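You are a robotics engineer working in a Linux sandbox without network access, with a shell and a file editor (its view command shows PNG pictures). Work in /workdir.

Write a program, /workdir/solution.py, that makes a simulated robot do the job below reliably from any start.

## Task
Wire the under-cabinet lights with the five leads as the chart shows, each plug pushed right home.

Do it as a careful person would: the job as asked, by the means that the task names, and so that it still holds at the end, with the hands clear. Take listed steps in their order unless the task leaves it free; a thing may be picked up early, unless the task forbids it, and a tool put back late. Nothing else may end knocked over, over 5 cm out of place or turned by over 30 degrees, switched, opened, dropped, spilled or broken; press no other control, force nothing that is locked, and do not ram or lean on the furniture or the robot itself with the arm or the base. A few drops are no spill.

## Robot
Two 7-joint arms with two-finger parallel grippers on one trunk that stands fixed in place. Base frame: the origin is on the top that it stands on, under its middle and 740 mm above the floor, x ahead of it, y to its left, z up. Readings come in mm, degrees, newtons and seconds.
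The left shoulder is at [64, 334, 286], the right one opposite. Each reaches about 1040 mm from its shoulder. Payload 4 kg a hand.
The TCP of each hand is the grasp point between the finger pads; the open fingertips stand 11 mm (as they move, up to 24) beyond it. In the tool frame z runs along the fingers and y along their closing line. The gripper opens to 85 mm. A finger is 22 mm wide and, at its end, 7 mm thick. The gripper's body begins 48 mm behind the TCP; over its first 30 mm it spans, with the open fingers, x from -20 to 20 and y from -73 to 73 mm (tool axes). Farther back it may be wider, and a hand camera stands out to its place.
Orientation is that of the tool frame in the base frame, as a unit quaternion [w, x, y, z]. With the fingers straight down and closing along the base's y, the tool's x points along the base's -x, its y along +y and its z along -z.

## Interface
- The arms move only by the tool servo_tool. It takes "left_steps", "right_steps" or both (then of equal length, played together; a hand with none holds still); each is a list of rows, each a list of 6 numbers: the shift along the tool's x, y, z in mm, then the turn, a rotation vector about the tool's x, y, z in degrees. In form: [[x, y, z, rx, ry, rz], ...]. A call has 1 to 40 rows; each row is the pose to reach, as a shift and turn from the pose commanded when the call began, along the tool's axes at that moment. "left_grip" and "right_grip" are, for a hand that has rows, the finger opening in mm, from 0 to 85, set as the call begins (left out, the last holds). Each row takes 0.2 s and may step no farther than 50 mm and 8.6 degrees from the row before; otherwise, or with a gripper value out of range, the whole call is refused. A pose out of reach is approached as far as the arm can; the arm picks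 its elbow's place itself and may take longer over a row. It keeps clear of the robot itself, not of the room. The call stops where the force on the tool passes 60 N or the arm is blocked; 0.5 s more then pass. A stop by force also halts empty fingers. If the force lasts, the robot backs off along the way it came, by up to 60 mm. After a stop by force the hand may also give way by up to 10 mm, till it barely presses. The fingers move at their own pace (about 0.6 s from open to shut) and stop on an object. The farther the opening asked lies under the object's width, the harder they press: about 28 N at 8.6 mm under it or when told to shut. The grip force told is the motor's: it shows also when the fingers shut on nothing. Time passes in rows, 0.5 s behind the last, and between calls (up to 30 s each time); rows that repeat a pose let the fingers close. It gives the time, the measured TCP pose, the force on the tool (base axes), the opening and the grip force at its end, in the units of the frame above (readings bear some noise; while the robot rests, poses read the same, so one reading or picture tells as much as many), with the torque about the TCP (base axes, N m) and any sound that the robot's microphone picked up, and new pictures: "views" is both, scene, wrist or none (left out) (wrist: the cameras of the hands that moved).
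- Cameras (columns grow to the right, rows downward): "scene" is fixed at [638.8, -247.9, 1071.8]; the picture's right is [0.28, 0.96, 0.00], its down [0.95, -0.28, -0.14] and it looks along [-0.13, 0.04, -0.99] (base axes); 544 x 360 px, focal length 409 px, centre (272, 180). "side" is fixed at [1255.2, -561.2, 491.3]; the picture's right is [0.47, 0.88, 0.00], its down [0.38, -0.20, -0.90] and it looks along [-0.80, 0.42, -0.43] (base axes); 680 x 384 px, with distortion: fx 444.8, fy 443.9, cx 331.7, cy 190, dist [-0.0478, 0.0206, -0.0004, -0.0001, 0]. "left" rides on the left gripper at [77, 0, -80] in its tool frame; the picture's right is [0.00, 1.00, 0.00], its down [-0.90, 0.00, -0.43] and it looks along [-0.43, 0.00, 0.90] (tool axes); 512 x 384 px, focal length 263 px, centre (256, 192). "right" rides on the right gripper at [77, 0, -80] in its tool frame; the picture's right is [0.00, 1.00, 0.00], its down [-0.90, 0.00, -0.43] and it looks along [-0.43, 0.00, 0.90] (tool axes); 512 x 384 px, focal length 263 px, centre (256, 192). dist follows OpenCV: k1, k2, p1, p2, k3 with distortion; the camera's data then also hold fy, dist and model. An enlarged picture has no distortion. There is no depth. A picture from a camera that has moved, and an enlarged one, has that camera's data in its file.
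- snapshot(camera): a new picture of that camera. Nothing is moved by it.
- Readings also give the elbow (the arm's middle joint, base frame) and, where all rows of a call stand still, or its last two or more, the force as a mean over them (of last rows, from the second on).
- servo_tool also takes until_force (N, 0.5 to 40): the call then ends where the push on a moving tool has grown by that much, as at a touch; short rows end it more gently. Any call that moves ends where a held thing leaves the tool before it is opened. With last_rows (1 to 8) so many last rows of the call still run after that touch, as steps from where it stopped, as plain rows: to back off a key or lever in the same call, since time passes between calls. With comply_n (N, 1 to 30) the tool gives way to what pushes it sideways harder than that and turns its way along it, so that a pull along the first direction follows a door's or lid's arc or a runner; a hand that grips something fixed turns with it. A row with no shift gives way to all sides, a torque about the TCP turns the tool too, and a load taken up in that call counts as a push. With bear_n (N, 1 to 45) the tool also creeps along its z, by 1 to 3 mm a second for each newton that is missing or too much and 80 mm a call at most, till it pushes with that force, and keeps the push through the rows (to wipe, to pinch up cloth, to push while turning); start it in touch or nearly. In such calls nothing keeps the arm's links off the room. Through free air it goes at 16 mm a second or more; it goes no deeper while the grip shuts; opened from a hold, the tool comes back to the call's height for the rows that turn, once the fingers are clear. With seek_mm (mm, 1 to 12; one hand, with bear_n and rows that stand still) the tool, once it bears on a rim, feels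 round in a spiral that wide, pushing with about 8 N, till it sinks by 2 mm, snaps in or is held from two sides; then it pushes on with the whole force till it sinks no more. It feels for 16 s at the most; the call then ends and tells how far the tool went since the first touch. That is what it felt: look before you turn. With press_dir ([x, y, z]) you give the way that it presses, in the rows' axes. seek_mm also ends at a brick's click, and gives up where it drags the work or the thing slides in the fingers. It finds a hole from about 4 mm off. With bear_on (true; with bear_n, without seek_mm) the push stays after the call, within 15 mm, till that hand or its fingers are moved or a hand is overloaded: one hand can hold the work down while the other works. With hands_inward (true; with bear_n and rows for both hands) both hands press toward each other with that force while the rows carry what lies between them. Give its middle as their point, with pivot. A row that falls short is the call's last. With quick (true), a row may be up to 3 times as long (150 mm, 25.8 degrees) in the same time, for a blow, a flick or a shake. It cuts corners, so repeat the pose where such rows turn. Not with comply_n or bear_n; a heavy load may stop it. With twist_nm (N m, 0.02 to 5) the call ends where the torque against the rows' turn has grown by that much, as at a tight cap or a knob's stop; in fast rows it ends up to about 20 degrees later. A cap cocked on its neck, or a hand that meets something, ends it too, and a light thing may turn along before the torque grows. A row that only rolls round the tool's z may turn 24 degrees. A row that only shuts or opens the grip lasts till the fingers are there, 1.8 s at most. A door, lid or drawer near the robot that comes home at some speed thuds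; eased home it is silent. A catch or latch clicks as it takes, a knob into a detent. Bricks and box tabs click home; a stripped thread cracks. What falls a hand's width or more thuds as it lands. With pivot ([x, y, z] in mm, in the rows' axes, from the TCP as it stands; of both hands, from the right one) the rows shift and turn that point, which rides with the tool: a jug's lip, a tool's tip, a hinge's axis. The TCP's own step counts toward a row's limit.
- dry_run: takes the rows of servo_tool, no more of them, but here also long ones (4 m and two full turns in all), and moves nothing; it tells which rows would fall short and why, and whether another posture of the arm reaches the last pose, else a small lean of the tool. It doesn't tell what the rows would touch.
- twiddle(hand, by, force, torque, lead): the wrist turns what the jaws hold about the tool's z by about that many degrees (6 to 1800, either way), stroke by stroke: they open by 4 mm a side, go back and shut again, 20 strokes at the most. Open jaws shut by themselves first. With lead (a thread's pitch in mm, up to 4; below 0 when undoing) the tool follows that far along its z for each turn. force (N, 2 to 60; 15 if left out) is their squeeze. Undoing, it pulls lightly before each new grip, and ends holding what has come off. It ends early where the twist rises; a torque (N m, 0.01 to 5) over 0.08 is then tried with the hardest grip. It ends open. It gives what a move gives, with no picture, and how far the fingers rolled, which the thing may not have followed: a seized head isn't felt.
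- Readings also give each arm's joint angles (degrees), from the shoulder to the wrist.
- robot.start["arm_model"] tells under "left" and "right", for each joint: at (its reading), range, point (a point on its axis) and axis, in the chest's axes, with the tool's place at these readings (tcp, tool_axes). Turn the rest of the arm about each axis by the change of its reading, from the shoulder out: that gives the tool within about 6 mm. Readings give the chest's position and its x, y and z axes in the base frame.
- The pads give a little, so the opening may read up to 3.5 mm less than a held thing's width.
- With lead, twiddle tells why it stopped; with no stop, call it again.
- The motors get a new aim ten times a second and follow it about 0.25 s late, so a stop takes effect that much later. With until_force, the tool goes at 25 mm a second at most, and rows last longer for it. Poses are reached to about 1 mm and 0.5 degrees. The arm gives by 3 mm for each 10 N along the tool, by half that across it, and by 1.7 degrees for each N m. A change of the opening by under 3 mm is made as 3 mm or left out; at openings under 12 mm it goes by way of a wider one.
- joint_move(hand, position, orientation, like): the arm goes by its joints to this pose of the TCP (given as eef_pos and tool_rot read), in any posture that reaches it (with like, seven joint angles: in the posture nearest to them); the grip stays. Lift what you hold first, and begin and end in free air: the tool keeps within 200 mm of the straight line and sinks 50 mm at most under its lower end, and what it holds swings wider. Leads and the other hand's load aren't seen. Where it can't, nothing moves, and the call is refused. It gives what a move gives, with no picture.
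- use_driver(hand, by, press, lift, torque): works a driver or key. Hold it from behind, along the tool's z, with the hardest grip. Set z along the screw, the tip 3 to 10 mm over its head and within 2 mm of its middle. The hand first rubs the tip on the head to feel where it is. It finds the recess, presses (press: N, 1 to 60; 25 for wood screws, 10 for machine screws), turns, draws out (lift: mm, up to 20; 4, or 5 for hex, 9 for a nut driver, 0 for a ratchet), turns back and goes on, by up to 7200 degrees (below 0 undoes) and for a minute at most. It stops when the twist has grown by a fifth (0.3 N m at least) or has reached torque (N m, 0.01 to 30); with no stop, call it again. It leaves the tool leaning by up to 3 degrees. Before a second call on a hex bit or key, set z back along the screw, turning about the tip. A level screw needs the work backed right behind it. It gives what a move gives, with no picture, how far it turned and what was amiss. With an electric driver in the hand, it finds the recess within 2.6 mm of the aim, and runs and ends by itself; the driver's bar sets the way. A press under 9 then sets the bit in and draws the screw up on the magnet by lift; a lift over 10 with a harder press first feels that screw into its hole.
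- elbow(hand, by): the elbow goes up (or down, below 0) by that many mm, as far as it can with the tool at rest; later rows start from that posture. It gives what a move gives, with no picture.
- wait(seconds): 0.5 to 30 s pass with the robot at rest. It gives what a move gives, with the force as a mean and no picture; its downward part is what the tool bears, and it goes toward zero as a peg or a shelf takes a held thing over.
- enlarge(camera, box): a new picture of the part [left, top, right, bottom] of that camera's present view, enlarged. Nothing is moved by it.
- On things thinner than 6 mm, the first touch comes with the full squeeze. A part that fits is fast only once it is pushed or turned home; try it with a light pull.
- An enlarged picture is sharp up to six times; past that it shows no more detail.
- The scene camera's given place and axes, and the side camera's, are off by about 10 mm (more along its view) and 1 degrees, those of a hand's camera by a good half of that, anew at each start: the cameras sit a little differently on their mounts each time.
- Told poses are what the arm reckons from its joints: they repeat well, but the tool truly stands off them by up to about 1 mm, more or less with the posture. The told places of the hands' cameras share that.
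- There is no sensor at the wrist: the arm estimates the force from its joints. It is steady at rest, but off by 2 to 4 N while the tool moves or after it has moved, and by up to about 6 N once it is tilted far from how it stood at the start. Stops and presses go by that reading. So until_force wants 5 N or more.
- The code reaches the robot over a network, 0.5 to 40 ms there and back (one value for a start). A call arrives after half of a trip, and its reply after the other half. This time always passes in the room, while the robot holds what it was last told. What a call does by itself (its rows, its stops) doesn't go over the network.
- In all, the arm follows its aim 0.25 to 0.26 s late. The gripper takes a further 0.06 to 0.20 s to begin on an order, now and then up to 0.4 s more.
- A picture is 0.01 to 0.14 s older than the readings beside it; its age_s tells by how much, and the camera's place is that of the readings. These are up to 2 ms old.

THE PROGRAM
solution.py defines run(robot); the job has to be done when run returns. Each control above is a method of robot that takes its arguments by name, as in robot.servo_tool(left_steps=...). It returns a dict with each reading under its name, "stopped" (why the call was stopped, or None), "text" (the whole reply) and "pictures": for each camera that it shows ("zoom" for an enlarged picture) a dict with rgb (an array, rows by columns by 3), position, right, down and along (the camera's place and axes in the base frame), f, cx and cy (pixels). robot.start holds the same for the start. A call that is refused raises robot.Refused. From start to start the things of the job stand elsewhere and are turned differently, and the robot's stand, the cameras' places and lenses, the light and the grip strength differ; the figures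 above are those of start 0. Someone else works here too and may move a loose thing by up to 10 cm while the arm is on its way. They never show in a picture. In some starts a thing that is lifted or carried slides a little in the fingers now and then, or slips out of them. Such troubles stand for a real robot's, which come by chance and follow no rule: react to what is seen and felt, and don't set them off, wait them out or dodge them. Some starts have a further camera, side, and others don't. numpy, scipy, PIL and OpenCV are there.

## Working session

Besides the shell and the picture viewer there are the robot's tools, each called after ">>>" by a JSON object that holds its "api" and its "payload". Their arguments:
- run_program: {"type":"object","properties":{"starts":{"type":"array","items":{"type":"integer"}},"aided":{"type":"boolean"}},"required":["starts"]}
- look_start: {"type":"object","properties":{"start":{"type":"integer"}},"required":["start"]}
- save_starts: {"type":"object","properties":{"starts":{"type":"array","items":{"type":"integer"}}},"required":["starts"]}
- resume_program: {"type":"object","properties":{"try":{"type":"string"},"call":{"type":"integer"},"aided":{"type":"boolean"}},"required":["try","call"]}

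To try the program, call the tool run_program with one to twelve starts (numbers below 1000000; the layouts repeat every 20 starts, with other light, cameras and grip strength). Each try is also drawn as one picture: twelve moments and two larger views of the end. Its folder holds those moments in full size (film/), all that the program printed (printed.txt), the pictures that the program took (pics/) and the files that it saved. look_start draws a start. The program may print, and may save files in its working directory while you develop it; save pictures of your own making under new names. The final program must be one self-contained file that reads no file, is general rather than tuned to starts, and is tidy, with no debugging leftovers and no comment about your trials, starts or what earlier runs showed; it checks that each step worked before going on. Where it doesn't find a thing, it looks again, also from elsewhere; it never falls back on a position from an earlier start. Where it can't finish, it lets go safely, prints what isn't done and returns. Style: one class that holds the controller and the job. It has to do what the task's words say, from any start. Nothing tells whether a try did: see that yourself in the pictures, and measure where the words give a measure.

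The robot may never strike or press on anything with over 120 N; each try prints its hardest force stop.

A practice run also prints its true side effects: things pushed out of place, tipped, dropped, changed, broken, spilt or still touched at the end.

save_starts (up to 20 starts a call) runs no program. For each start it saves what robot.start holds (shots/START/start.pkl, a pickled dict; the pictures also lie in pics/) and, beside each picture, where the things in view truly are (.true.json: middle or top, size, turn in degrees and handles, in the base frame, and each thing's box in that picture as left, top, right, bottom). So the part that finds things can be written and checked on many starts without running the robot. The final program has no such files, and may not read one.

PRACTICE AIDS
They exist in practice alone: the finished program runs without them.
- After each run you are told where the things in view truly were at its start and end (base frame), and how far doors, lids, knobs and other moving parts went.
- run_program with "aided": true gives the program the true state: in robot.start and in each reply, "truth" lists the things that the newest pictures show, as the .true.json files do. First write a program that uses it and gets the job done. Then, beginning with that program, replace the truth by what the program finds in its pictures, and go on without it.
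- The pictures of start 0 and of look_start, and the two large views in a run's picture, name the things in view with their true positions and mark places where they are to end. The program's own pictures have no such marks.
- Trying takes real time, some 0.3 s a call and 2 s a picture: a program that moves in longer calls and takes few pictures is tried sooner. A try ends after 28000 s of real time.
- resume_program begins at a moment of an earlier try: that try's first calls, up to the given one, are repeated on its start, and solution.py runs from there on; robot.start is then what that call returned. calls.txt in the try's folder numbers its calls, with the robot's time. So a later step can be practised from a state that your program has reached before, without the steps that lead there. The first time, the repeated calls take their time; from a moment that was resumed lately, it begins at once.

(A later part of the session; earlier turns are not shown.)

```bash
cd /workdir && cat src/55_cords.py src/60_survey.py src/70_hands.py
```

```text
    # ------------------------------------------------------------------ cords in pictures

    def cord_evidence(self, plan, colour, plugs):
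        """From 0 to 1 for each pixel: whether the middle of a cord of this colour may lie there."""
        tint = {name: cv2.GaussianBlur(image, (0, 0), 1.3 / plan.scale)
                for name, image in plan.tint.items()}
        evidence = np.clip(tint.pop(colour) / 0.8, 0, 1)
        evidence = np.maximum.reduce([evidence, *(0.6 * image for image in tint.values())])
        evidence[~plan.shown] = 0.6
        for plug in plugs:
            evidence[self.cover(plan, plug.position, plug.yaw)] = 0.5
        return evidence

    def cord_start(self, plan, plug):
        """The pixel where a plug's cord begins, and the angle at which it runs in the picture."""
        tail, onward = self.project(plan, plug.position + np.outer((TAIL, TAIL - 5), self.level(plug.yaw)))
        return np.r_[tail, np.radians(self.bearing(onward - tail))]

    def follow_cord(self, plan, evidence, plug, others):
        """Beam search for the smoothest cord of the right length from a plug to each other one.

        Returns {index in others: (cost, pixels along the cord)}, and under None the best cord
        that may end anywhere.
        """
        stride, length = 4.0, CORD_LENGTH[plug.colour]
        bends = np.radians([0, -3, 3, -7, 7, -12, 12, -19, 19])
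        ends = np.array([self.cord_start(plan, other) for other in others])
        states, costs = self.cord_start(plan, plug)[None], np.zeros(1)
        trail, best = [(states, None)], {}
        for count in range(1, int(1.15 * length / stride)):
            parents = np.repeat(np.arange(len(states)), len(bends))
            bend = np.tile(bends, len(states))
            angle = states[parents, 2] + bend
            step = stride / plan.scale * np.column_stack([np.cos(angle), np.sin(angle)])
            spots = states[parents, :2] + step
            seen = self.sample(evidence, np.stack([spots, spots - step / 2])).mean(axis=0)
            costs = costs[parents] + 3.0 * (1 - seen) ** 1.5 + 0.5 * (bend / np.radians(12)) ** 2
            order = np.argsort(costs)
            order = order[costs[order] < costs.min() + 30]
            cells = np.round(np.column_stack([spots * plan.scale / 1.5, angle / 0.1])[order]).astype(int)
            _, first = np.unique(cells @ (1, 4096, 4096 ** 2), return_index=True)
            keep = order[np.sort(first)[:2000]]
            states, costs = np.column_stack([spots, angle])[keep], costs[keep]
            trail.append((states, parents[keep]))
            stretch = count * stride / length - 1
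            if stretch <= 0:
                best[None] = (costs.min(), count, costs.argmin())
            for k, end in enumerate(ends if stretch > -0.3 else ()):
                gap = np.linalg.norm(states[:, :2] - end[:2], axis=1) * plan.scale
                kink = self.wrap(np.degrees(states[:, 2] - end[2]) + 180)
                total = costs + (gap / 2.5) ** 2 + (kink / 20) ** 2 + 12 * np.log1p((stretch / 0.05) ** 2)
                if total.min() < best.get(k, (CORD_COST,))[0]:
                    best[k] = (total.min(), count, total.argmin())
        cords = {}
        for k, (cost, count, index) in best.items():
            pixels = []
            for states, parents in trail[count::-1]:
                pixels.append(states[index, :2])
                index = parents[index] if parents is not None else None
            cords[k] = (float(cost), np.array(pixels[::-1]))
        return cords

    @classmethod
    def matchings(cls, items):
        """Every way to pair these off."""
        if not items:
            yield ()
        for k in range(1, len(items)):
            for rest in cls.matchings(items[1:k] + items[k + 1:]):
                yield ((items[0], items[k]), *rest)

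    def counterpart(self, socket):
        """The socket that the chart joins to this one."""
        return next(sum(pair) - socket for _, *pair in self.pairs if socket in pair)

    def trace_cords(self, plan, plugs, ends):
        """The best cord from each end to each other one, or to None, as {(i, k): (cost, pixels)}."""
        evidence = self.cord_evidence(plan, ends[0].colour, plugs)
        unwired = [k for k, end in enumerate(ends)
                   if end.socket is None or self.counterpart(end.socket) not in self.seated]
        cords = {}
        for i in unwired:
            others = [k for k in unwired if k != i]
            found = self.follow_cord(plan, evidence, ends[i], [ends[k] for k in others])
            cords[i, None] = found.pop(None)
            for k, (cost, pixels) in found.items():
                if cost < cords.get((i, others[k]), (np.inf,))[0]:
                    cords[i, others[k]], cords[others[k], i] = (cost, pixels), (cost, pixels[::-1])
        return cords

    def hidden_plugs(self, plan, plugs, colour):
        """The plug, if any, that doesn't show but must end a cord that leads to no other plug."""
        ends = [plug for plug in plugs if plug.colour == colour]
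        cords = self.trace_cords(plan, plugs, ends) if ends else {}
        lonely = {i: min(cords.get((i, k), (CORD_COST,))[0] for k in range(len(ends))) - cost
                  for (i, end), (cost, _) in cords.items() if end is None}
        if not lonely or max(lonely.values()) < 25:
            return []
        before, tail = self.on_plane(plan, cords[max(lonely, key=lonely.get), None][1][[-4, -1]], HALF_WIDTH)
        yaw = self.bearing(tail - before)
        guess = SimpleNamespace(colour=colour, position=tail - TAIL * self.level(yaw), yaw=yaw,
                                score=0.0, socket=None)
        seen = self.refine_plug(plan, self.fit_plug(plan, colour, guess.position, yaw + np.arange(-36, 37, 12),
                                                    15.0, (1.2, 2.4)))
        apart = all(np.linalg.norm(seen.position - end.position) > 11 for end in ends)
        return [seen if seen.score > 0.2 and apart else guess]

    def recall(self, ends):
        """What earlier looks hold against each matching of these ends; most plugs stay put."""
        orders = range(len(ends))
        if ends[0].colour not in self.beliefs:
            def apart(i, k):
                return (np.linalg.norm(ends[i].position - ends[k].position) / 40
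                        + abs(self.wrap(ends[i].yaw - ends[k].yaw)) / 15)
            return {m: sum(apart(*pair) for pair in m) for m in self.matchings(tuple(orders))}
        places, doubts = self.beliefs[ends[0].colour]
        moved = np.linalg.norm(np.array(places)[:, None] - [end.position for end in ends], axis=2)
        unlikely = 10 * np.clip(moved / 8 - 0.5, 0, 1) + moved / 8
        recalled = {}
        for order in itertools.permutations(orders):
            motion = unlikely[orders, order].sum()
            for matching, doubt in doubts.items():
                now = tuple(sorted(tuple(sorted((order[i], order[k]))) for i, k in matching))
                recalled[now] = min(recalled.get(now, np.inf), motion + doubt)
        return recalled

    def link_plugs(self, plan, plugs, colour):
        """Give each plug of a colour its partner and cord; return what tells against each matching."""
        ends = [plug for plug in plugs if plug.colour == colour]
        cords = self.trace_cords(plan, plugs, ends)

        def cost(i, k):
            wanted = [self.counterpart(ends[n].socket) for n in (i, k) if ends[n].socket is not None]
            if len(wanted) == 2 or any(socket in self.seated for socket in wanted):
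                return 0.0 if ends[k].socket is not None and wanted[0] == ends[k].socket else 1e4
            return cords.get((i, k), (CORD_COST,))[0]

        doubts = {matching: doubt + sum(cost(*pair) for pair in matching)
                  for matching, doubt in self.recall(ends).items()}
        best = min(doubts, key=doubts.get)
        doubts = {matching: doubt - doubts[best] for matching, doubt in doubts.items()}
        for i, k in (*best, *(pair[::-1] for pair in best)):
            ends[i].partner = ends[k]
            ends[i].cord = self.on_plane(plan, cords[i, k][1], CORD_RADIUS) if (i, k) in cords else None
            ends[i].certainty = min((doubt for matching, doubt in doubts.items()
                                     if (min(i, k), max(i, k)) not in matching), default=np.inf)
        return doubts

    def remember(self, plug, place):
        """Keep what is known of the pairs for the next look, with a plug gone to a new place."""
        places = [place if end is plug else end.position
                  for end in self.plugs if end.colour == plug.colour]
        self.beliefs[plug.colour] = places, self.doubts[plug.colour]

    # ------------------------------------------------------------------ the leads from above

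    def survey_views(self, hand, u=250.0, v=-290.0, height=500.0, swing=0.0):
        """Enlarged pictures, all from one place, that together show the bench before the board."""
        self.take_turn(hand)
        for lower in range(0, 200, 20):
            eye = self.from_board((u, v, height - lower))
            pose = self.within_reach(hand, self.camera_pose(hand, eye, self.inward + swing, 4),
                                     self.from_board((u, v / 2, 0)), 14)
            if pose:
                break
        else:
            raise Setback(f"the {hand} hand can't look down on the leads")
        self.travel(hand, pose, grip=OPEN)
        rows, columns = self.robot.start["pictures"][hand]["rgb"].shape[:2]
        width, depth = columns // 3 + 6, rows // 3 + 4
        return [self.look(hand, (left, top, left + width, top + depth))
                for top in (0, int(0.58 * rows) - depth)
                for left in (0, (columns - width) // 2, columns - width)]

    def sockets_for(self, colour):
        return [socket for name, *pair in self.pairs if name == colour for socket in pair]

    def seated_plug(self, socket):
        return SimpleNamespace(colour=self.seated[socket], position=self.seat(socket),
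                               yaw=self.inward, score=1.0, socket=socket)

    def survey(self):
        """Find all plugs and link them by their cords, looking from elsewhere if need be."""
        hand, self.plugs = self.bench_hands()[0], []
        vantages = ((250, -290, 500, 0), (400, -260, 440, 0), (100, -260, 440, 0), (300, -330, 420, 15),
                    (250, -230, 500, 0))
        for look, (vantage, leniency) in enumerate(zip(vantages, (1, 1, 1, 0.8, 0.5))):
            plan = self.plan_view(self.survey_views(hand, *vantage), BENCH, 1.0)
            plugs, missing = [self.seated_plug(socket) for socket in self.seated], []
            for colour in CORD_LENGTH:
                count = sum(socket not in self.seated for socket in self.sockets_for(colour))
                found = self.loose_plugs(plan, colour, count, leniency * PLUG_SCORE)
                plugs += found
                missing += [colour] * (count - len(found))
            for colour in missing if look >= 2 else ():
                plugs += self.hidden_plugs(plan, plugs, colour)
            if len(plugs) < len(SOCKET_U):
                continue
            self.doubts = {colour: self.link_plugs(plan, plugs, colour) for colour in CORD_LENGTH}
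            self.plan, self.plugs = plan, plugs
            unsure = [plug for plug in plugs if plug.socket is not None and plug.certainty < 12]
            if not unsure:
                return
            self.remember(unsure[0], unsure[0].position)
        if not self.plugs:
            raise Setback("not all plugs are to be seen")

    # ------------------------------------------------------------------ poses round a plug

    @staticmethod
    @functools.cache
    def leans(most):
        """Rolls and pitches of a hand, the most upright first and those over the pin last."""
        leans = [lean for lean in itertools.product(range(-45, 46, 3), repeat=2) if np.hypot(*lean) <= most]
        return sorted(leans, key=lambda lean: (lean[1] < 0, np.hypot(*lean)))

    def upright_pose(self, hand, point, yaw, flip, most, height):
        """The most upright tool pose that straddles a thing lying along yaw, or None."""
        heading = yaw + 180 * flip
        if abs(self.wrap(self.off_the_stop(hand, point, heading, 24) - heading)) > 0.1:
            return None
        for roll, pitch in self.leans(most):
            axes = self.frame(yaw, 0, roll) @ self.frame(0, pitch) @ self.tool_axes(180 * flip)
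            sag = np.abs(axes[2, :2]) @ (FINGER_HALF_WIDTH - 2, OPEN / 2 + FINGER_THICKNESS - 2)
            behind = max(height, FINGER_REACH + sag + 2 * (sag > 0)) - HALF_WIDTH
            pose = self.backed((point * (1, 1, 0) + HALF_WIDTH * UP, axes), behind)
            if self.reachable(hand, pose):
                return pose
        return None

    def grasp_pose(self, hand, position, yaw, flip, most):
        """The tool pose that takes a lying plug, from behind or flipped, or None."""
        return self.upright_pose(hand, position - GRIP_BEHIND * self.level(yaw), yaw, flip, most, GRIP_Z)

    def hold_of(self, pose, position, yaw):
        """A lying plug's pose in the tool frame, once the fingers have shut and set it square."""
        ahead = pose[1].T @ self.level(yaw) * (1, 0, 1)
        ahead /= np.linalg.norm(ahead)
        side = np.array([0.0, -np.sign(ahead[0]), 0.0])
        roll = abs(pose[1][2, 1])
        height = EDGE_RADIUS + (HALF_WIDTH - EDGE_RADIUS) * (roll + np.sqrt(1 - roll ** 2))
        middle = pose[1].T @ (position * (1, 1, 0) + height * UP - pose[0])
        return middle * (1, 0, 1), np.column_stack([ahead, side, np.cross(ahead, side)])

    def holding(self, hold, position, yaw):
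        """The tool pose that keeps a held plug level at this place."""
        axes = self.frame(yaw) @ hold[1].T
        return position - axes @ hold[0], axes

    def home_pose(self, hand, hold, socket):
        """The tool pose with the held plug home in a socket, rolled as the arm needs, or None."""
        seat = self.seat(socket, hand)
        over_the_board = hold[1][2, 0] < -0.04
        return None if over_the_board else self.within_reach(
            hand, self.holding(hold, seat, self.inward), seat, 16, self.level(self.inward))

    @staticmethod
    def shifted(pose, shift):
        return pose[0] + shift, pose[1]

    def backed(self, pose, distance):
        """The pose drawn back along its fingers."""
        return self.shifted(pose, -distance * pose[1][:, 2])

    @staticmethod
    def lean_of(pose):
        return np.degrees(np.arccos(np.clip(-pose[1][2, 2], -1, 1)))

    # ------------------------------------------------------------------ a close look

    def look_down(self, hand, position, heading):
        """A fine plan view round a place, from as nearly above it as the arm allows."""
        heading = self.off_the_stop(hand, position, heading, 40)
        for most, behind in itertools.product((32, 50), (15, 45, 77)):
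            eye = position * (1, 1, 0) - behind * self.level(heading) + EYE_Z * UP
            pose = self.within_reach(hand, self.camera_pose(hand, eye, heading, 0), position, most)
            if pose:
                self.travel(hand, pose, grip=OPEN, clearance=HOVER_Z)
                u, v, _ = self.to_board(position)
                return self.plan_view([self.look_at(hand, position, 2.2)],
                                      (u - 70, u + 70, v - 70, v + 70), 0.33)
        raise Setback(f"the {hand} hand can't look down on a plug")

    def find_again(self, plan, plug):
        """The plug as a close view shows it, near where it was taken to be."""
        seen = self.fit_plug(plan, plug.colour, plug.position, plug.yaw + np.arange(-16, 17, 8),
                             9.0, (1.2, 2.4))
        return self.refine_plug(plan, seen)

    def look_closely(self, hand, plug, flip):
        """Hover over a plug and find it exactly: returns it and the view."""
        for _ in range(2):
            plan = self.look_down(hand, plug.position, plug.yaw + 180 * flip)
            seen = self.find_again(plan, plug)
            if seen.score < CLOSE_SCORE:
                break
            if np.linalg.norm(seen.position - plug.position) < 8:
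                return seen, plan
            plug = seen
        raise Setback(f"the {plug.colour} plug is no longer where it was")

    def clutter(self, plan, plug, width):
        """Square millimetres of other things beside a plug's body, up to width from its axis."""
        along = np.arange(-FINGER_HALF_WIDTH - 2, FINGER_HALF_WIDTH + 2.1) - GRIP_BEHIND
        points = self.grid(along, np.arange(-width, width + 0.1), CORD_RADIUS - HALF_WIDTH)
        itself, near = (self.cover(plan, plug.position, plug.yaw, grow) for grow in (2.0, 6.0))
        shadow = near & (plan.tint["black"] > 0.6)
        pixels = self.project(plan, plug.position + points @ self.frame(plug.yaw).T)
        return float(self.sample((self.things(plan) & ~itself & ~shadow).astype(np.float32), pixels).sum())

    @staticmethod
    def things(plan):
        """Which pixels of the bench show a lead."""
        return (np.maximum.reduce(list(plan.tint.values())) > 0.6) & plan.bench

    def fingers_fit(self, plug, known):
        """Whether open fingers round a plug clear the board and all other plugs."""
        extent = (FINGER_HALF_WIDTH + 1.5, OPEN / 2 + FINGER_THICKNESS + 1.5)
        fingers = self.grid(*(np.linspace(-e, e, 9) for e in extent), 0) - (GRIP_BEHIND, 0, 0)
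        fingers = plug.position + fingers @ self.frame(plug.yaw).T
        u, v, _ = self.to_board(fingers).T
        if np.any((v > -1) & (u > BOARD[0] - 2) & (u < BOARD[1] + 2)):
            return False
        for other in self.plugs:
            x, y, _ = ((fingers - other.position) @ self.frame(other.yaw)).T
            if other is not known and np.any((x > TAIL + 3) & (x < PIN_TIP) & (abs(y) < HALF_WIDTH)):
                return False
        return True

    # ------------------------------------------------------------------ taking and carrying

    def holds_plug(self, hand):
        return abs(self.opening(hand) - 2 * HALF_WIDTH) < 2.0

    def reach_down(self, hand, pose):
        """Bring the open fingers down to a pose, minding what they meet, and shut them."""
        self.travel(hand, self.backed(pose, HOVER_Z - GRIP_Z), grip=OPEN, clearance=HOVER_Z - 15, within=1.6)
        for _ in range(2):
            if not self.feel(hand, pose, 8):
                break
        if self.miss(hand, pose)[0] > 3:
            raise Setback("the fingers don't get down")
        self.grip(hand, 0)

    def pick(self, hand, known, flip, most):
        """Grip a lying plug, press it flat on the bench and lift it."""
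        insist = self.attempts_at(known.position) > 3
        self.attempts.append(known.position)
        plug, plan = self.look_closely(hand, known, flip)
        if not self.fingers_fit(plug, known) or (self.clutter(plan, plug, 14) > 20 and not insist):
            self.attempts.append(known.position)
            raise Setback(f"something lies too close to the {plug.colour} plug")
        pose = self.grasp_pose(hand, plug.position, plug.yaw, flip, most + 6)
        if pose is None:
            raise Setback(f"the {plug.colour} plug is out of reach")
        self.reach_down(hand, pose)
        gripped = self.measured(hand)
        if self.holds_plug(hand):
            self.feel(hand, self.shifted(pose, -14 * UP), 25, 2.0)
        if not self.holds_plug(hand):
            raise Setback(f"the fingers shut on {self.opening(hand):.0f} mm, not on a plug")
        pressed = self.shifted(gripped, (self.measured(hand)[0] - gripped[0]) * UP)
        self.held = SimpleNamespace(hand=hand, flip=flip, plug=known,
                                    hold=self.hold_of(pressed, plug.position, plug.yaw),
                                    force=6.0 + 3.0 * min(self.attempts_at(known.position) - 1, 3))
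        lifted = self.shifted(pose, UP * (CARRY_Z - HALF_WIDTH))
        too_near = self.to_board(plug.position)[1] + 45
        self.carry(lifted)
        if too_near > 0:
            self.carry(self.shifted(lifted, -too_near * self.level(self.inward)))

    def carry(self, goal):
        """Take the held plug straight to a pose, unless something holds it back."""
        arrived = self.ease(self.held.hand, goal, self.held.force)
        if not self.holds_plug(self.held.hand):
            raise Setback("the plug has slipped out of the fingers")
        if not arrived:
            raise Setback("something holds the plug back")

    def let_go(self, hand):
        """Open the fingers where they are and draw them out upward, round any cord that catches."""
        self.held = None
        self.grip(hand, OPEN)
        start = self.command[hand]
        low, high = (self.backed(start, (start[0][2] - height) / start[1][2, 2])
                     for height in (52, max(HOVER_Z, start[0][2] + 45)))
        if self.ease(hand, high, 7):
            return
        for bearing in self.inward + np.array([180, 90, 270, 0]):
            aside = 22 * self.level(bearing)
            self.ease(hand, low, 7)
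            self.ease(hand, self.shifted(low, aside), 7)
            if self.ease(hand, self.shifted(high, aside), 10):
                return
        raise Setback(f"a cord has caught on the {hand} hand")

    def put_down(self, position, yaw):
        """Lay the held plug on the bench."""
        hand = self.held.hand
        level = self.holding(self.held.hold, position + UP * 0.5, yaw)
        pose = self.within_reach(hand, level, position, 24, self.level(yaw)) or level
        self.carry(self.shifted(pose, UP * (CARRY_Z - HALF_WIDTH)))
        self.feel(hand, pose, 8)
        self.let_go(hand)

    # ------------------------------------------------------------------ into the socket

    def seek(self, hand, hold, axes):
        """Feel round for the hole with the pin, then set the plug straight in it."""
        pin = hold[0] + hold[1] @ (PIN_TIP - 2, 0, 0)
        self.servo(hand, [self.command[hand]] * 2, bear_n=10, seek_mm=7,
                   press_dir=(self.command[hand][1].T @ self.level(self.inward)).tolist())
        position, turned = self.measured(hand)
        self.servo(hand, self.route(hand, [(position + turned @ pin - axes @ pin, axes)], 3.0, True))

    def push_home(self, hand, hold, home):
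        """Push a gripped plug in, a little harder each time, and on past the snap; tell if it did snap.

        The hand gives way to the side and makes up for the tilt that the load gives the arm.
        """
        inward = self.level(self.inward)
        at_rest, sought, past_snap, self.sounds = self.force(hand), False, 0, []
        for _ in range(32):
            position, axes = self.measured(hand)
            load = self.force(hand) - at_rest
            push, depth = -load @ inward, PIN + (position - home[0]) @ inward
            past_snap += self.snapped()
            on_rim = push > 12 and depth < 3 and not past_snap
            done = (past_snap > 2 or (on_rim and sought)) and push > FIRM_PUSH
            if done or push > PUSH_LIMIT or depth > PIN + 8 or not self.holds_plug(hand):
                break
            if on_rim and not sought:
                self.seek(hand, hold, home[1])
                sought = True
                continue
            aim, aimed = self.command[hand]
            aside = (load + push * inward) * (push > 5)
            bend = Rotation.from_matrix(aimed @ axes.T).as_rotvec()
            goal = (aim + 3 * inward + 0.08 * aside, Rotation.from_rotvec(0.7 * bend).as_matrix() @ home[1])
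            if self.servo(hand, [goal] * 2):
                break
        self.servo(hand, self.route(hand, [(self.measured(hand)[0], home[1])], 6.0, True))
        return self.snapped()

    def snapped(self):
        return any("snap" in sound or "click" in sound for sound in self.sounds)

    def insert(self, socket):
        """Bring the held plug before a socket, push it home and let go."""
        hand, hold, inward = self.held.hand, self.held.hold, self.level(self.inward)
        home = self.home_pose(hand, hold, socket)
        if home is None:
            raise Setback("the socket is out of reach")
        outside, before = (self.shifted(home, -(PIN + gap) * inward) for gap in (14, 4))
        self.carry(self.shifted(outside, UP * (CARRY_Z - SOCKET_Z)))
        self.carry(outside)
        self.move(hand, outside, straight=True, within=1.6)
        if self.feel(hand, self.shifted(before, 0.8 * (outside[0] - self.measured(hand)[0])), 7):
            self.move(hand, self.shifted(self.command[hand], -4 * inward), step=5, straight=True)
        self.seated[socket] = self.held.plug.colour
        self.unchecked |= set(self.seated) if len(self.seated) == len(SOCKET_U) else {socket}
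        if self.push_home(hand, hold, home):
            self.let_go(hand)
            return
        self.servo(hand, self.route(hand, [outside], 3.0, True))
        if self.holds_plug(hand):
            self.carry(self.shifted(outside, UP * (CARRY_Z - SOCKET_Z)))
        raise Setback("the plug does not go home")

    def seat_gap(self, socket):
        """How far the plug stands out of a socket, by a close look; None where there is none."""
        hand = self.ready_hands()[0]
        self.take_turn(hand)
        plug = self.seated_plug(socket)
        plug.position = self.seat(socket, hand) - 3 * self.level(self.inward)
        seen = self.find_again(self.look_down(hand, plug.position, self.inward), plug)
        along, across, _ = (self.seat(socket, hand) - seen.position) @ self.frame(self.inward)
        return along if seen.score > PLUG_SCORE and abs(across) < 4 else None

    def push_again(self, socket, gap):
        """Grip a plug that stands out of its socket, and push it home."""
        for hand, flip in itertools.product(self.ready_hands(), (False, True)):
            pose = (-GRIP_BEHIND * self.level(0) + GRIP_Z * UP, self.tool_axes(180 * flip))
            hold = self.hold_of(pose, HALF_WIDTH * UP, 0)
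            home = self.home_pose(hand, hold, socket)
            if home:
                self.take_turn(hand)
                self.reach_down(hand, self.shifted(home, -(gap + 1) * self.level(self.inward)))
                self.push_home(hand, hold, home)
                self.let_go(hand)
                return

    def check_seat(self, socket):
        """Look at a plug that should be in; push again if it stands out, or has crept out."""
        gap = self.seat_gap(socket)
        if gap is not None and gap > min(self.home_gaps.pop(socket, np.inf) + 0.9, HOME_GAP):
            self.push_again(socket, gap)
            gap = self.seat_gap(socket)
        if gap is None:
            del self.seated[socket]
            self.unchecked.discard(socket)
        elif gap <= HOME_GAP:
            self.home_gaps[socket] = gap
            self.unchecked.discard(socket)
```

```bash
cd /workdir && cat src/75_room.py src/80_job.py; cat dev/x_job.py dev/build.sh
```

```text
    # ------------------------------------------------------------------ making room

    def attempts_at(self, position):
        """How often something was tried at this place."""
        return sum(np.linalg.norm((place - position)[:2]) < 12 for place in self.attempts)

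    def cord_of(self, plug):
        """Points along a plug's cord from its tail on, as far as it is known."""
        if plug.cord is not None:
            return plug.cord
        return plug.position + np.outer(TAIL - np.arange(0, 30, 4), self.level(plug.yaw))

    def room_round(self, plug, stretch, avoid=None):
        """A function that tells for points how far they are from anything in the way.

        The plug and a stretch of its cord don't count; the inside of the loop avoid does.
        """
        plan = self.plan

        def pixels(points):
            return [np.round(self.project(plan, points)).astype(np.int32)]

        things = (self.things(plan) & ~self.cover(plan, plug.position, plug.yaw, 6.0)).astype(np.uint8)
        cv2.polylines(things, pixels(stretch), False, 0, int(10 / plan.scale))
        things[~plan.bench] = 1
        for other in self.plugs:
            if other is not plug:
                things[self.cover(plan, other.position, other.yaw, 3.0)] = 1
        if avoid is not None:
            cv2.fillPoly(things, pixels(avoid), 1)
        room = cv2.distanceTransform(1 - things, cv2.DIST_L2, 5) * plan.scale
        return lambda points: self.sample(room, self.project(plan, np.atleast_2d(points))[None])[0]

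    def free_spot(self, hand, flip, plug, near, avoid=None):
        """A clear place for a plug near a point, on its own side of its partner; or None."""
        spots = self.from_board(self.grid(np.arange(*LAYING[:2], 8), np.arange(*LAYING[2:], 8), HALF_WIDTH))
        spots = spots.reshape(-1, 3)
        room = self.room_round(plug, self.cord_of(plug)[:30], avoid)(spots)
        offsets = spots - plug.partner.position
        own_side = offsets @ self.level(self.bearing(plug.position - plug.partner.position)) > 45
        slack = np.linalg.norm(offsets, axis=1) < 0.75 * CORD_LENGTH[plug.colour]
        usable = (room > 22) & own_side & (slack | (plug.partner.socket is None))
        costs = 0.3 * np.linalg.norm(spots - near, axis=1) - 6 * np.minimum(room, 36)
        return next((spot for spot in spots[usable][np.argsort(costs[usable])]
                     if self.grasp_pose(hand, spot, self.resting_yaw(plug), flip, 6)), None)

    def resting_yaw(self, plug):
        """A yaw to lay a plug at: toward the board, but not far from how its springy cord holds it."""
        return self.inward + np.clip(self.wrap(plug.yaw - self.inward), -30, 30)

    def lay_aside(self, plug, socket, avoid=None):
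        """Lay a plug where it is clear and can be taken upright; tell whether there is a way."""
        options = []
        for hand, flip in itertools.product(self.ready_hands(), (False, True)):
            grasp = self.grasp_pose(hand, plug.position, plug.yaw, flip, 42)
            if grasp and self.tries["laying", socket] < 3:
                options.append((self.lean_of(grasp) + 3 * flip + 2 * self.ready_hands().index(hand),
                                hand, flip, grasp))
        for _, hand, flip, grasp in sorted(options, key=lambda option: option[0]):
            spot = self.free_spot(hand, flip, plug, 0.75 * plug.position + 0.25 * self.seat(socket), avoid)
            if spot is None:
                continue
            self.take_turn(hand)
            if self.feasible(hand, [self.backed(grasp, HOVER_Z), grasp]):
                self.tries["laying", socket] += 1
                self.pick(hand, plug, flip, 42)
                self.put_down(spot, self.resting_yaw(plug))
                self.remember(plug, spot)
                return True
        return False

    def pulls(self, plug):
        """The ways to draw a plug along by its cord, as (cost, point, bearing, swing, end, plug's place)."""
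        cord = self.cord_of(plug)
        room = self.room_round(plug, cord[:50])
        outmost = min(self.to_board(end.position)[1] for end in (plug, plug.partner))
        for k, swing, length in itertools.product(range(2, min(len(cord) - 1, 44), 2),
                                                  range(-100, 101, 25), (45, 70, 95)):
            bearing = self.bearing(cord[k + 1] - cord[k - 1])
            way = cord[k] + np.outer(np.linspace(0, length, 12), self.level(bearing + swing))
            u, v, _ = self.to_board(way[-1])
            slack = CORD_LENGTH[plug.colour] - 4 * k - np.linalg.norm(way[-1] - plug.partner.position)
            toward_the_edge = self.to_board(cord[k])[1] - v
            may_fall = plug.partner.socket is None and toward_the_edge > max(0, outmost - LAYING[2])
            if may_fall or slack < 20 or not (LAYING[0] < u < LAYING[1] and LAYING[2] - 50 < v < LAYING[3]):
                continue
            track = np.vstack([plug.position, cord[:k], way])
            run = np.r_[0, np.cumsum(np.linalg.norm(np.diff(track, axis=0), axis=1))]
            place = np.array([np.interp(length, run, values) for values in track.T])
            rooms = room(np.vstack([way, place]))
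            cost = (4 * max(0, 21 - rooms[0]) + 2 * max(0, 13 - rooms[:-1].min()) + 2 * max(0, 34 - rooms[-1])
                    + 0.2 * k + 0.04 * length + 0.04 * abs(swing) + 25 * self.attempts_at(cord[k]))
            yield cost, cord[k], bearing, swing, way[-1], place

    def tug(self, plug):
        """Draw a plug that can't be gripped into the open, by its cord; tell whether there is a way."""
        pulls = sorted(self.pulls(plug), key=lambda pull: pull[0])[:60] if self.tries["tugging"] < 14 else []
        for (_, point, bearing, swing, end, place), hand, flip in itertools.product(
                pulls, self.ready_hands(), (True, False)):
            start = self.upright_pose(hand, point, bearing, flip, 3, FINGER_REACH)
            goal = start and self.upright_pose(hand, end, bearing + swing, flip, 12, FINGER_REACH + 7)
            if not goal or abs(np.subtract(*(self.arm_coordinates(hand, pose)[3] for pose in (start, goal)))) > 140:
                continue
            self.attempts += [plug.position, point]
            self.tries["tugging"] += 1
            self.take_turn(hand)
            self.reach_down(hand, start)
            if self.opening(hand) < 0.8:
                raise Setback("the fingers have missed the cord")
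            self.feel(hand, self.shifted(start, 7 * UP), 8)
            self.feel(hand, goal, 10, 10.0)
            self.let_go(hand)
            self.remember(plug, place)
            return True
        return False
    # ------------------------------------------------------------------ what to do next

    def loop_of(self, colour, first, second):
        """Roughly where a cord comes to lie between two plugs that point at the board."""
        inward = self.level(self.inward)
        span = np.linalg.norm((second - first)[:2])
        depth = max(0.0, (CORD_LENGTH[colour] - span) / 2 + 0.2 * span)
        angles = np.linspace(0, np.pi, 60)
        out = np.sin(angles).clip(0, 1)
        share = (1 - np.sign(np.cos(angles)) * np.sqrt(1 - out ** (280 / max(span, 50)))) / 2
        return (first + np.outer(share, second - first) + np.outer(TAIL - depth * out, inward)) * (1, 1, 0)

    @staticmethod
    def covering(loop, plug):
        """From 0 to 1: how much a cord that lies like this keeps the fingers from a plug."""
        gap = np.linalg.norm((loop - plug.position)[:, :2], axis=1).min()
        return float(np.clip((31 - gap) / 12, 0, 1))

    def allotments(self):
        """Every way to give the loose plugs their sockets, as lists of (plug, socket)."""
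        loose = sorted((plug for plug in self.plugs if plug.socket is None),
                       key=lambda plug: self.to_board(plug.position)[0])
        begun = [(plug, self.counterpart(plug.partner.socket))
                 for plug in loose if plug.partner.socket is not None]
        leads = [(left, right) for left, right in itertools.combinations(loose, 2) if left.partner is right]
        free = [pair for pair in self.pairs if not set(pair[1:]) & set(self.seated)]
        for order in itertools.permutations(free):
            if all(lead[0].colour == pair[0] for lead, pair in zip(leads, order)):
                yield begun + [move for lead, pair in zip(leads, order)
                               for move in zip(lead, sorted(pair[1:]))]

    def order_costs(self, moves):
        """For each move (plug, socket): the least cost of all of them, if it comes first.

        What costs is a plug or cord that comes to lie over plugs that are still loose, a plug
        taken across its partner, a lead dragged far, and a lead left half done.
        """
        plugs = [plug for plug, _ in moves]
        mates = [next((k for k, other in enumerate(plugs) if other is plug.partner), None) for plug in plugs]
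        places = [self.to_board(plug.position)[0] for plug in plugs]
        harm, drag = {}, {}
        for i, (plug, socket) in enumerate(moves):
            seat, partner = self.seat(socket), self.to_board(plug.partner.position)[0]
            way = np.linalg.norm(seat - plug.position)
            crossing = np.clip(1 - np.sign(places[i] - partner) * (SOCKET_U[socket] - partner) / 50, 0, 1.5)
            towed = np.linalg.norm(seat - plug.partner.position) - 0.85 * CORD_LENGTH[plug.colour]
            drag[i, True], drag[i, False] = 0.003 * way, 0.005 * way + 1.2 * crossing + 0.004 * max(0, towed)
            body = seat + np.outer((0, TAIL / 2, TAIL), self.level(self.inward))
            overhead = [3 * self.covering(body, other) + 0.25 * ((u - places[i]) * (u - SOCKET_U[socket]) < 0)
                        for other, u in zip(plugs, places)]
            for last, end in ((True, self.seat(self.counterpart(socket))), (False, plug.partner.position)):
                loop = self.loop_of(plug.colour, seat, end)
                harm[i, last] = [(0.5 + 0.5 * last) * self.covering(loop, other) + over
                                 for other, over in zip(plugs, overhead)]

        def cost(left, i):
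            last = mates[i] not in left
            others = left - {i, mates[i]}
            return drag[i, last] + least(left - {i}) + sum(
                1.5 * harm[i, last][k] if mates[k] in left else harm[i, last][k] + 0.6 for k in others)

        @functools.cache
        def least(left):
            return min((cost(left, i) for i in left), default=0.0)

        return [cost(frozenset(range(len(moves))), i) for i in range(len(moves))]

    def choices(self):
        """What might be done next, best first, as (plug, socket, the allotment it is part of)."""
        options = []
        for moves in self.allotments():
            for (plug, socket), cost in zip(moves, self.order_costs(moves)):
                cost += (min(1.0, self.clutter(self.plan, plug, 16) / 60) + 2 * (not self.fingers_fit(plug, plug))
                         + 0.3 * self.attempts_at(plug.position) + (plug.certainty < 12)
                         + (plug.score < PLUG_SCORE))
                options.append((cost, plug, socket, moves))
        return [option[1:] for option in sorted(options, key=lambda option: option[0])]

    def turn_for(self, plug, socket):
        """The turn on a plug's way to its socket that leaves no coil in its cord."""
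        turn = self.wrap(self.inward - plug.yaw)
        if plug.partner.socket is not None and plug.partner.cord is not None:
            runs = np.diff(plug.partner.cord, axis=0)
            swept = np.sum(self.wrap(np.diff([self.bearing(run) for run in runs])))
            wanted = 180.0 * np.sign(socket - plug.partner.socket) - swept
            turn += 360 * round((wanted - turn) / 360)
        return turn

    def ways(self, plug, socket):
        """The ways to put a lying plug into a socket in one go, as (cost, hand, flip, poses)."""
        for hand, flip in itertools.product(self.ready_hands(), (False, True)):
            grasp = self.grasp_pose(hand, plug.position, plug.yaw, flip, 30)
            home = grasp and self.home_pose(hand, self.hold_of(grasp, plug.position, plug.yaw), socket)
            if home:
                a, b = self.arm_coordinates(hand, grasp), self.arm_coordinates(hand, home)
                coiled = abs(b[1] + b[3] - a[1] - a[3] - self.turn_for(plug, socket)) > 180
                cost = (1.5 * self.lean_of(grasp) + 2 * self.lean_of(home) + 20 * flip + 300 * coiled
                        + 15 * self.ready_hands().index(hand) + 25 * max(0, self.tries[hand, socket] - 1))
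                yield cost, hand, flip, [self.backed(grasp, HOVER_Z), grasp, home]

    # ------------------------------------------------------------------ the job

    def plug_in(self, plug, socket, dearest):
        """Put a plug into a socket; tell whether there is a way that costs no more than dearest."""
        for cost, hand, flip, poses in sorted(self.ways(plug, socket), key=lambda way: way[0]):
            if cost > dearest:
                break
            self.take_turn(hand)
            if self.feasible(hand, poses):
                self.pick(hand, plug, flip, 30)
                self.tries[hand, socket] += 1
                self.insert(socket)
                self.remember(plug, self.seat(socket))
                return True
        return False

    def clear_for(self, plug, socket, moves):
        """Lay aside a plug that this one's finished loop would cover; tell whether one was."""
        if plug.partner.socket is None or self.tries["clearing", socket] >= 2:
            return False
        loop = self.loop_of(plug.colour, self.seat(socket), plug.partner.position)
        for other, its_socket in moves:
            if other is not plug and self.covering(loop, other) > 0.5 and not self.attempts_at(other.position):
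                self.tries["clearing", socket] += 1
                if self.lay_aside(other, its_socket, loop):
                    return True
        return False

    def step(self):
        """Look at the bench, then put one plug in, or lay one where it is easier to take."""
        self.survey()
        for plug, socket, moves in self.choices():
            attempts = self.attempts_at(plug.position)
            hemmed_in = not self.fingers_fit(plug, plug) or (attempts > 1 and attempts % 3 != 1)
            if ((hemmed_in and self.tug(plug)) or self.clear_for(plug, socket, moves)
                    or self.plug_in(plug, socket, 250) or self.lay_aside(plug, socket)
                    or self.plug_in(plug, socket, np.inf) or self.tug(plug)):
                return
        raise Setback("no plug is in reach")

    def recover(self):
        """Lay down a plug that is still held, and get the fingers clear."""
        held = self.held
        if held and self.holds_plug(held.hand):
            spot = self.free_spot(held.hand, held.flip, held.plug, self.measured(held.hand)[0])
            place = (held.plug.position, held.plug.yaw) if spot is None else (spot, self.resting_yaw(held.plug))
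            try:
                self.put_down(*place)
                self.remember(held.plug, place[0])
            except Setback:
                self.feel(held.hand, self.shifted(self.command[held.hand], -CARRY_Z * UP), 8)
        for hand in HANDS:
            if self.measured(hand)[0][2] < HOVER_Z - 3 or (self.held and self.held.hand == hand):
                self.let_go(hand)

    def prepare(self):
        """Find the board, calibrate the hand cameras and read which socket goes with which."""
        self.find_board()
        views = []
        for hand in reversed(self.bench_hands()):
            views += self.calibrate(hand)
        if self.bench_hands()[0] not in self.sockets:
            raise Setback("the sockets can't be made out")
        self.pairs = [("red", DRIVER_OUT, SENSOR_IN), ("black", SENSOR_OUT, CONTROLLER_IN)]
        self.pairs += [("white", *pair) for pair in self.read_names(views)]

    def advance(self):
        """Do the next thing that is needed."""
        self.recover()
        if not self.pairs:
            self.prepare()
        for socket in sorted(self.unchecked):
            self.check_seat(socket)
        if len(self.seated) < len(SOCKET_U):
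            self.step()
        elif self.unchecked:
            raise Setback("a plug stands out of its socket")

    def undone(self):
        """The sockets that have no plug that was seen to be home."""
        return [name for socket, name in enumerate(SOCKET_NAMES)
                if socket not in self.seated or socket in self.unchecked]

    def work(self):
        """Do the job, take the hands clear and say how it stands."""
        setbacks = []
        for _ in range(ROUNDS):
            try:
                self.advance()
                setbacks = []
            except Setback as setback:
                print(f"Setback: {setback}.")
                setbacks.append(str(setback))
            if not self.undone() or (setbacks and setbacks.count(setbacks[-1]) > 6):
                break
        for hand in HANDS:
            with contextlib.suppress(Setback):
                self.recover()
                self.park(hand)
        if self.undone():
            print(f"Not done: no plug is known to be home in {', '.join(self.undone())}.")
        else:
            print("All five leads are in, and each plug is home.")
import pickle,copy,time
class Spy:
    def __init__(s,r): s.r=r; s.start=r.start; s.Refused=r.Refused; s.truth=r.start.get('truth'); s.n=0; s.log=open('log.txt','w')
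    def __getattr__(s,name):
        def f(**k):
            o=getattr(s.r,name)(**k); s.n+=1
            if o.get('truth'): s.truth=o['truth']
            ex=[l.replace(": the force on the tool changed by as much as was asked; the commanded pose now lies on the row's line, as far along as the tool got",' F') for l in o['text'].split('\n') if not l.startswith(('left_','right_','chest','right joints','left joints','time'))]
            h='left' if 'left_steps' in k else 'right'
            if name in('joint_move','elbow'): print('NOTE',name,np.round(o[k['hand']+'_joint angles']).tolist(),ex,file=s.log,flush=True)
            if name in('servo_tool','dry_run'): print('   #',s.n,name[:5],h,len(k[h+'_steps']),{a:b for a,b in k.items() if 'steps' not in a},o.get(h+'_eef_pos'),o.get(h+'_wrist_force'),o.get(h+'_gripper_width'),ex,'J',np.round(o.get(h+'_joint angles',[])).astype(int).tolist(),file=s.log,flush=True)
            return o
        return f
def slim(v):
    v=copy.copy(v); v.rgb=v.rgb.astype(np.uint8); return v
class Dbg(Electrician):
    def __init__(s,r): super().__init__(r); s.rec=[]; s.states={}; s.tags=[]
    def say(s,*a): print(*a,file=s.robot.log,flush=True)
    def tplugs(s): return [t for t in (s.robot.truth or []) if 'plug' in t['name']]
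    def near(s,p):
        T=s.tplugs()
        return min(T,key=lambda t:np.linalg.norm(t['centre']-p)) if T else None
    def uv(s,p): return s.to_board(p)[:2].round().astype(int).tolist()
    def survey_views(s,*a):
        v=super().survey_views(*a); s.robot.snapshot(camera='scene')
        s.rec.append(dict(kind='survey',views=[slim(x) for x in v],truth=s.robot.truth,seated=dict(s.seated),beliefs=copy.deepcopy(s.beliefs),n=s.robot.n)); return v
    def survey(s):
        s.states[s.robot.n]={k:copy.deepcopy(getattr(s,k)) for k in('command','mount','sockets','origin','board_yaw','pairs','seated','home_gaps','beliefs','attempts','tries','arm')}
        n=len(s.rec); super().survey()
        T=s.tplugs(); idx=lambda p:int(np.argmin([np.linalg.norm(x['centre']-p.position) for x in T]))
        ok=len(T)==10 and all(idx(p)//2==idx(p.partner)//2 for p in s.plugs)
        err=max(np.linalg.norm(T[idx(p)]['centre']-p.position) for p in s.plugs) if T else -1
        s.say('SURVEY',s.robot.n,'looks',len(s.rec)-n,'pairs ok',ok,'margin',round(min(9999,min(p.certainty for p in s.plugs))),'min score',round(min(p.score for p in s.plugs),2),'err',round(err))
    def look_at(s,*a):
        s.lastview=super().look_at(*a); return s.lastview
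    def find_again(s,plan,plug):
        p=super().find_again(plan,plug); t=s.near(p.position)
        s.rec.append(dict(kind='seat' if plug.socket is not None else 'hover',view=slim(s.lastview),plug=(p.colour,p.position,p.yaw),guess=(plug.position,plug.yaw),truth=t,all=s.tplugs(),n=s.robot.n))
        if t: s.say('SEAT' if plug.socket is not None else 'HOVER',s.robot.n,s.lastview.hand,p.colour,s.uv(p.position),round(s.wrap(p.yaw-s.inward)),'score %.2f'%p.score,'err',(s.frame(p.yaw).T@(p.position-t['centre'])).round(1),round(s.wrap(p.yaw-t['yaw']-90)),'tilt',t['tilt'],'clutter',round(s.clutter(plan,p,14)),round(s.clutter(plan,p,19)))
        return p
    def inhand(s,tag):
        hand,hold=s.held.hand,s.held.hold
        P,R=s.measured(hand); w=P+R@hold[0]
        v=s.look(hand,(171,170,341,298)); t=s.near(w)
        s.rec.append(dict(kind='hand',tag=tag,view=slim(v),hold=hold,tool=(P,R),truth=t,colour=s.held.plug.colour,n=s.robot.n))
        if t:
            A=R@hold[1]; s.say('HAND',s.robot.n,tag,'true-model',(A.T@(t['centre']-w)).round(1),'dyaw',round(s.wrap(t['yaw']+90-s.bearing(A[:,0]))),'tilt',t['tilt'],'w',s.opening(hand))
    def carry(s,goal):
        if not hasattr(s.held,'shot'): s.held.shot=1; s.inhand('grip')
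        super().carry(goal)
    def pick(s,hand,known,flip,most=0):
        s.say('PICK',hand,known.colour,s.uv(known.position),'flip',flip,'most',most); super().pick(hand,known,flip,most)
    def push_home(s,hand,hold,home):
        if s.held: s.inhand('pre')
        n=s.robot.n; r=super().push_home(hand,hold,home)
        d=s.frame(s.inward).T@(s.measured(hand)[0]-home[0])+(10,0,0)
        s.say('PUSH',r,'calls',s.robot.n-n,'depth/side/up',d.round(1),'ang %.1f'%s.miss(hand,home)[1]); return r
    def seek(s,*a):
        s.say('SEEK'); s.tags.append('seek'); super().seek(*a)
    def insert(s,socket):
        s.say('INSERT',socket); super().insert(socket)
    def put_down(s,p,yaw):
        s.say('PUT',s.uv(p)); s.tags.append('put'); super().put_down(p,yaw)
    def tug(s,plug):
        r=super().tug(plug); s.say('TUG',s.robot.n,plug.colour,s.uv(plug.position),r,s.uv(s.attempts[-1]) if r else ''); s.tags.append('tug'); return r
    def seat_gap(s,socket):
        g=super().seat_gap(socket); s.say('GAP',socket,g if g is None else round(g,1)); return g
    def step(s):
        try: super().step()
        except Setback as e: s.say('SETBACK',s.robot.n,e); raise
def run(robot):
    E=Dbg(Spy(robot)); t=time.process_time()
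    try: E.work()
    finally: pickle.dump(dict(origin=E.origin,yaw=E.board_yaw,mount=E.mount,sockets=E.sockets,pairs=E.pairs,rec=E.rec,states=E.states,start=dict(E.robot.start,truth=None,pictures={h:dict(p,rgb=p['rgb']*0) for h,p in E.robot.start['pictures'].items() if h in HANDS})),open('d.pkl','wb'))
    robot.snapshot(camera='scene'); T=E.tplugs(); at=[]
    for x in T:
        u,v,z=E.to_board(x['centre']); k=int(np.argmin(abs(SOCKET_U-u))); at.append(k if abs(v+12)<3.5 and abs(z-33)<3 else -1)
    print('TRUE',[tuple(sorted(at[i:i+2])) for i in range(0,len(at),2)],'seated',len(E.seated),'t',round(E.state['time']),'cpu',round(time.process_time()-t),dict(collections.Counter(E.tags)))
#!/bin/bash
cd /workdir; cat src/*.py > dev/sol.py
if [ -n "$1" ]; then cat dev/sol.py dev/$1.py > solution.py; fi
```

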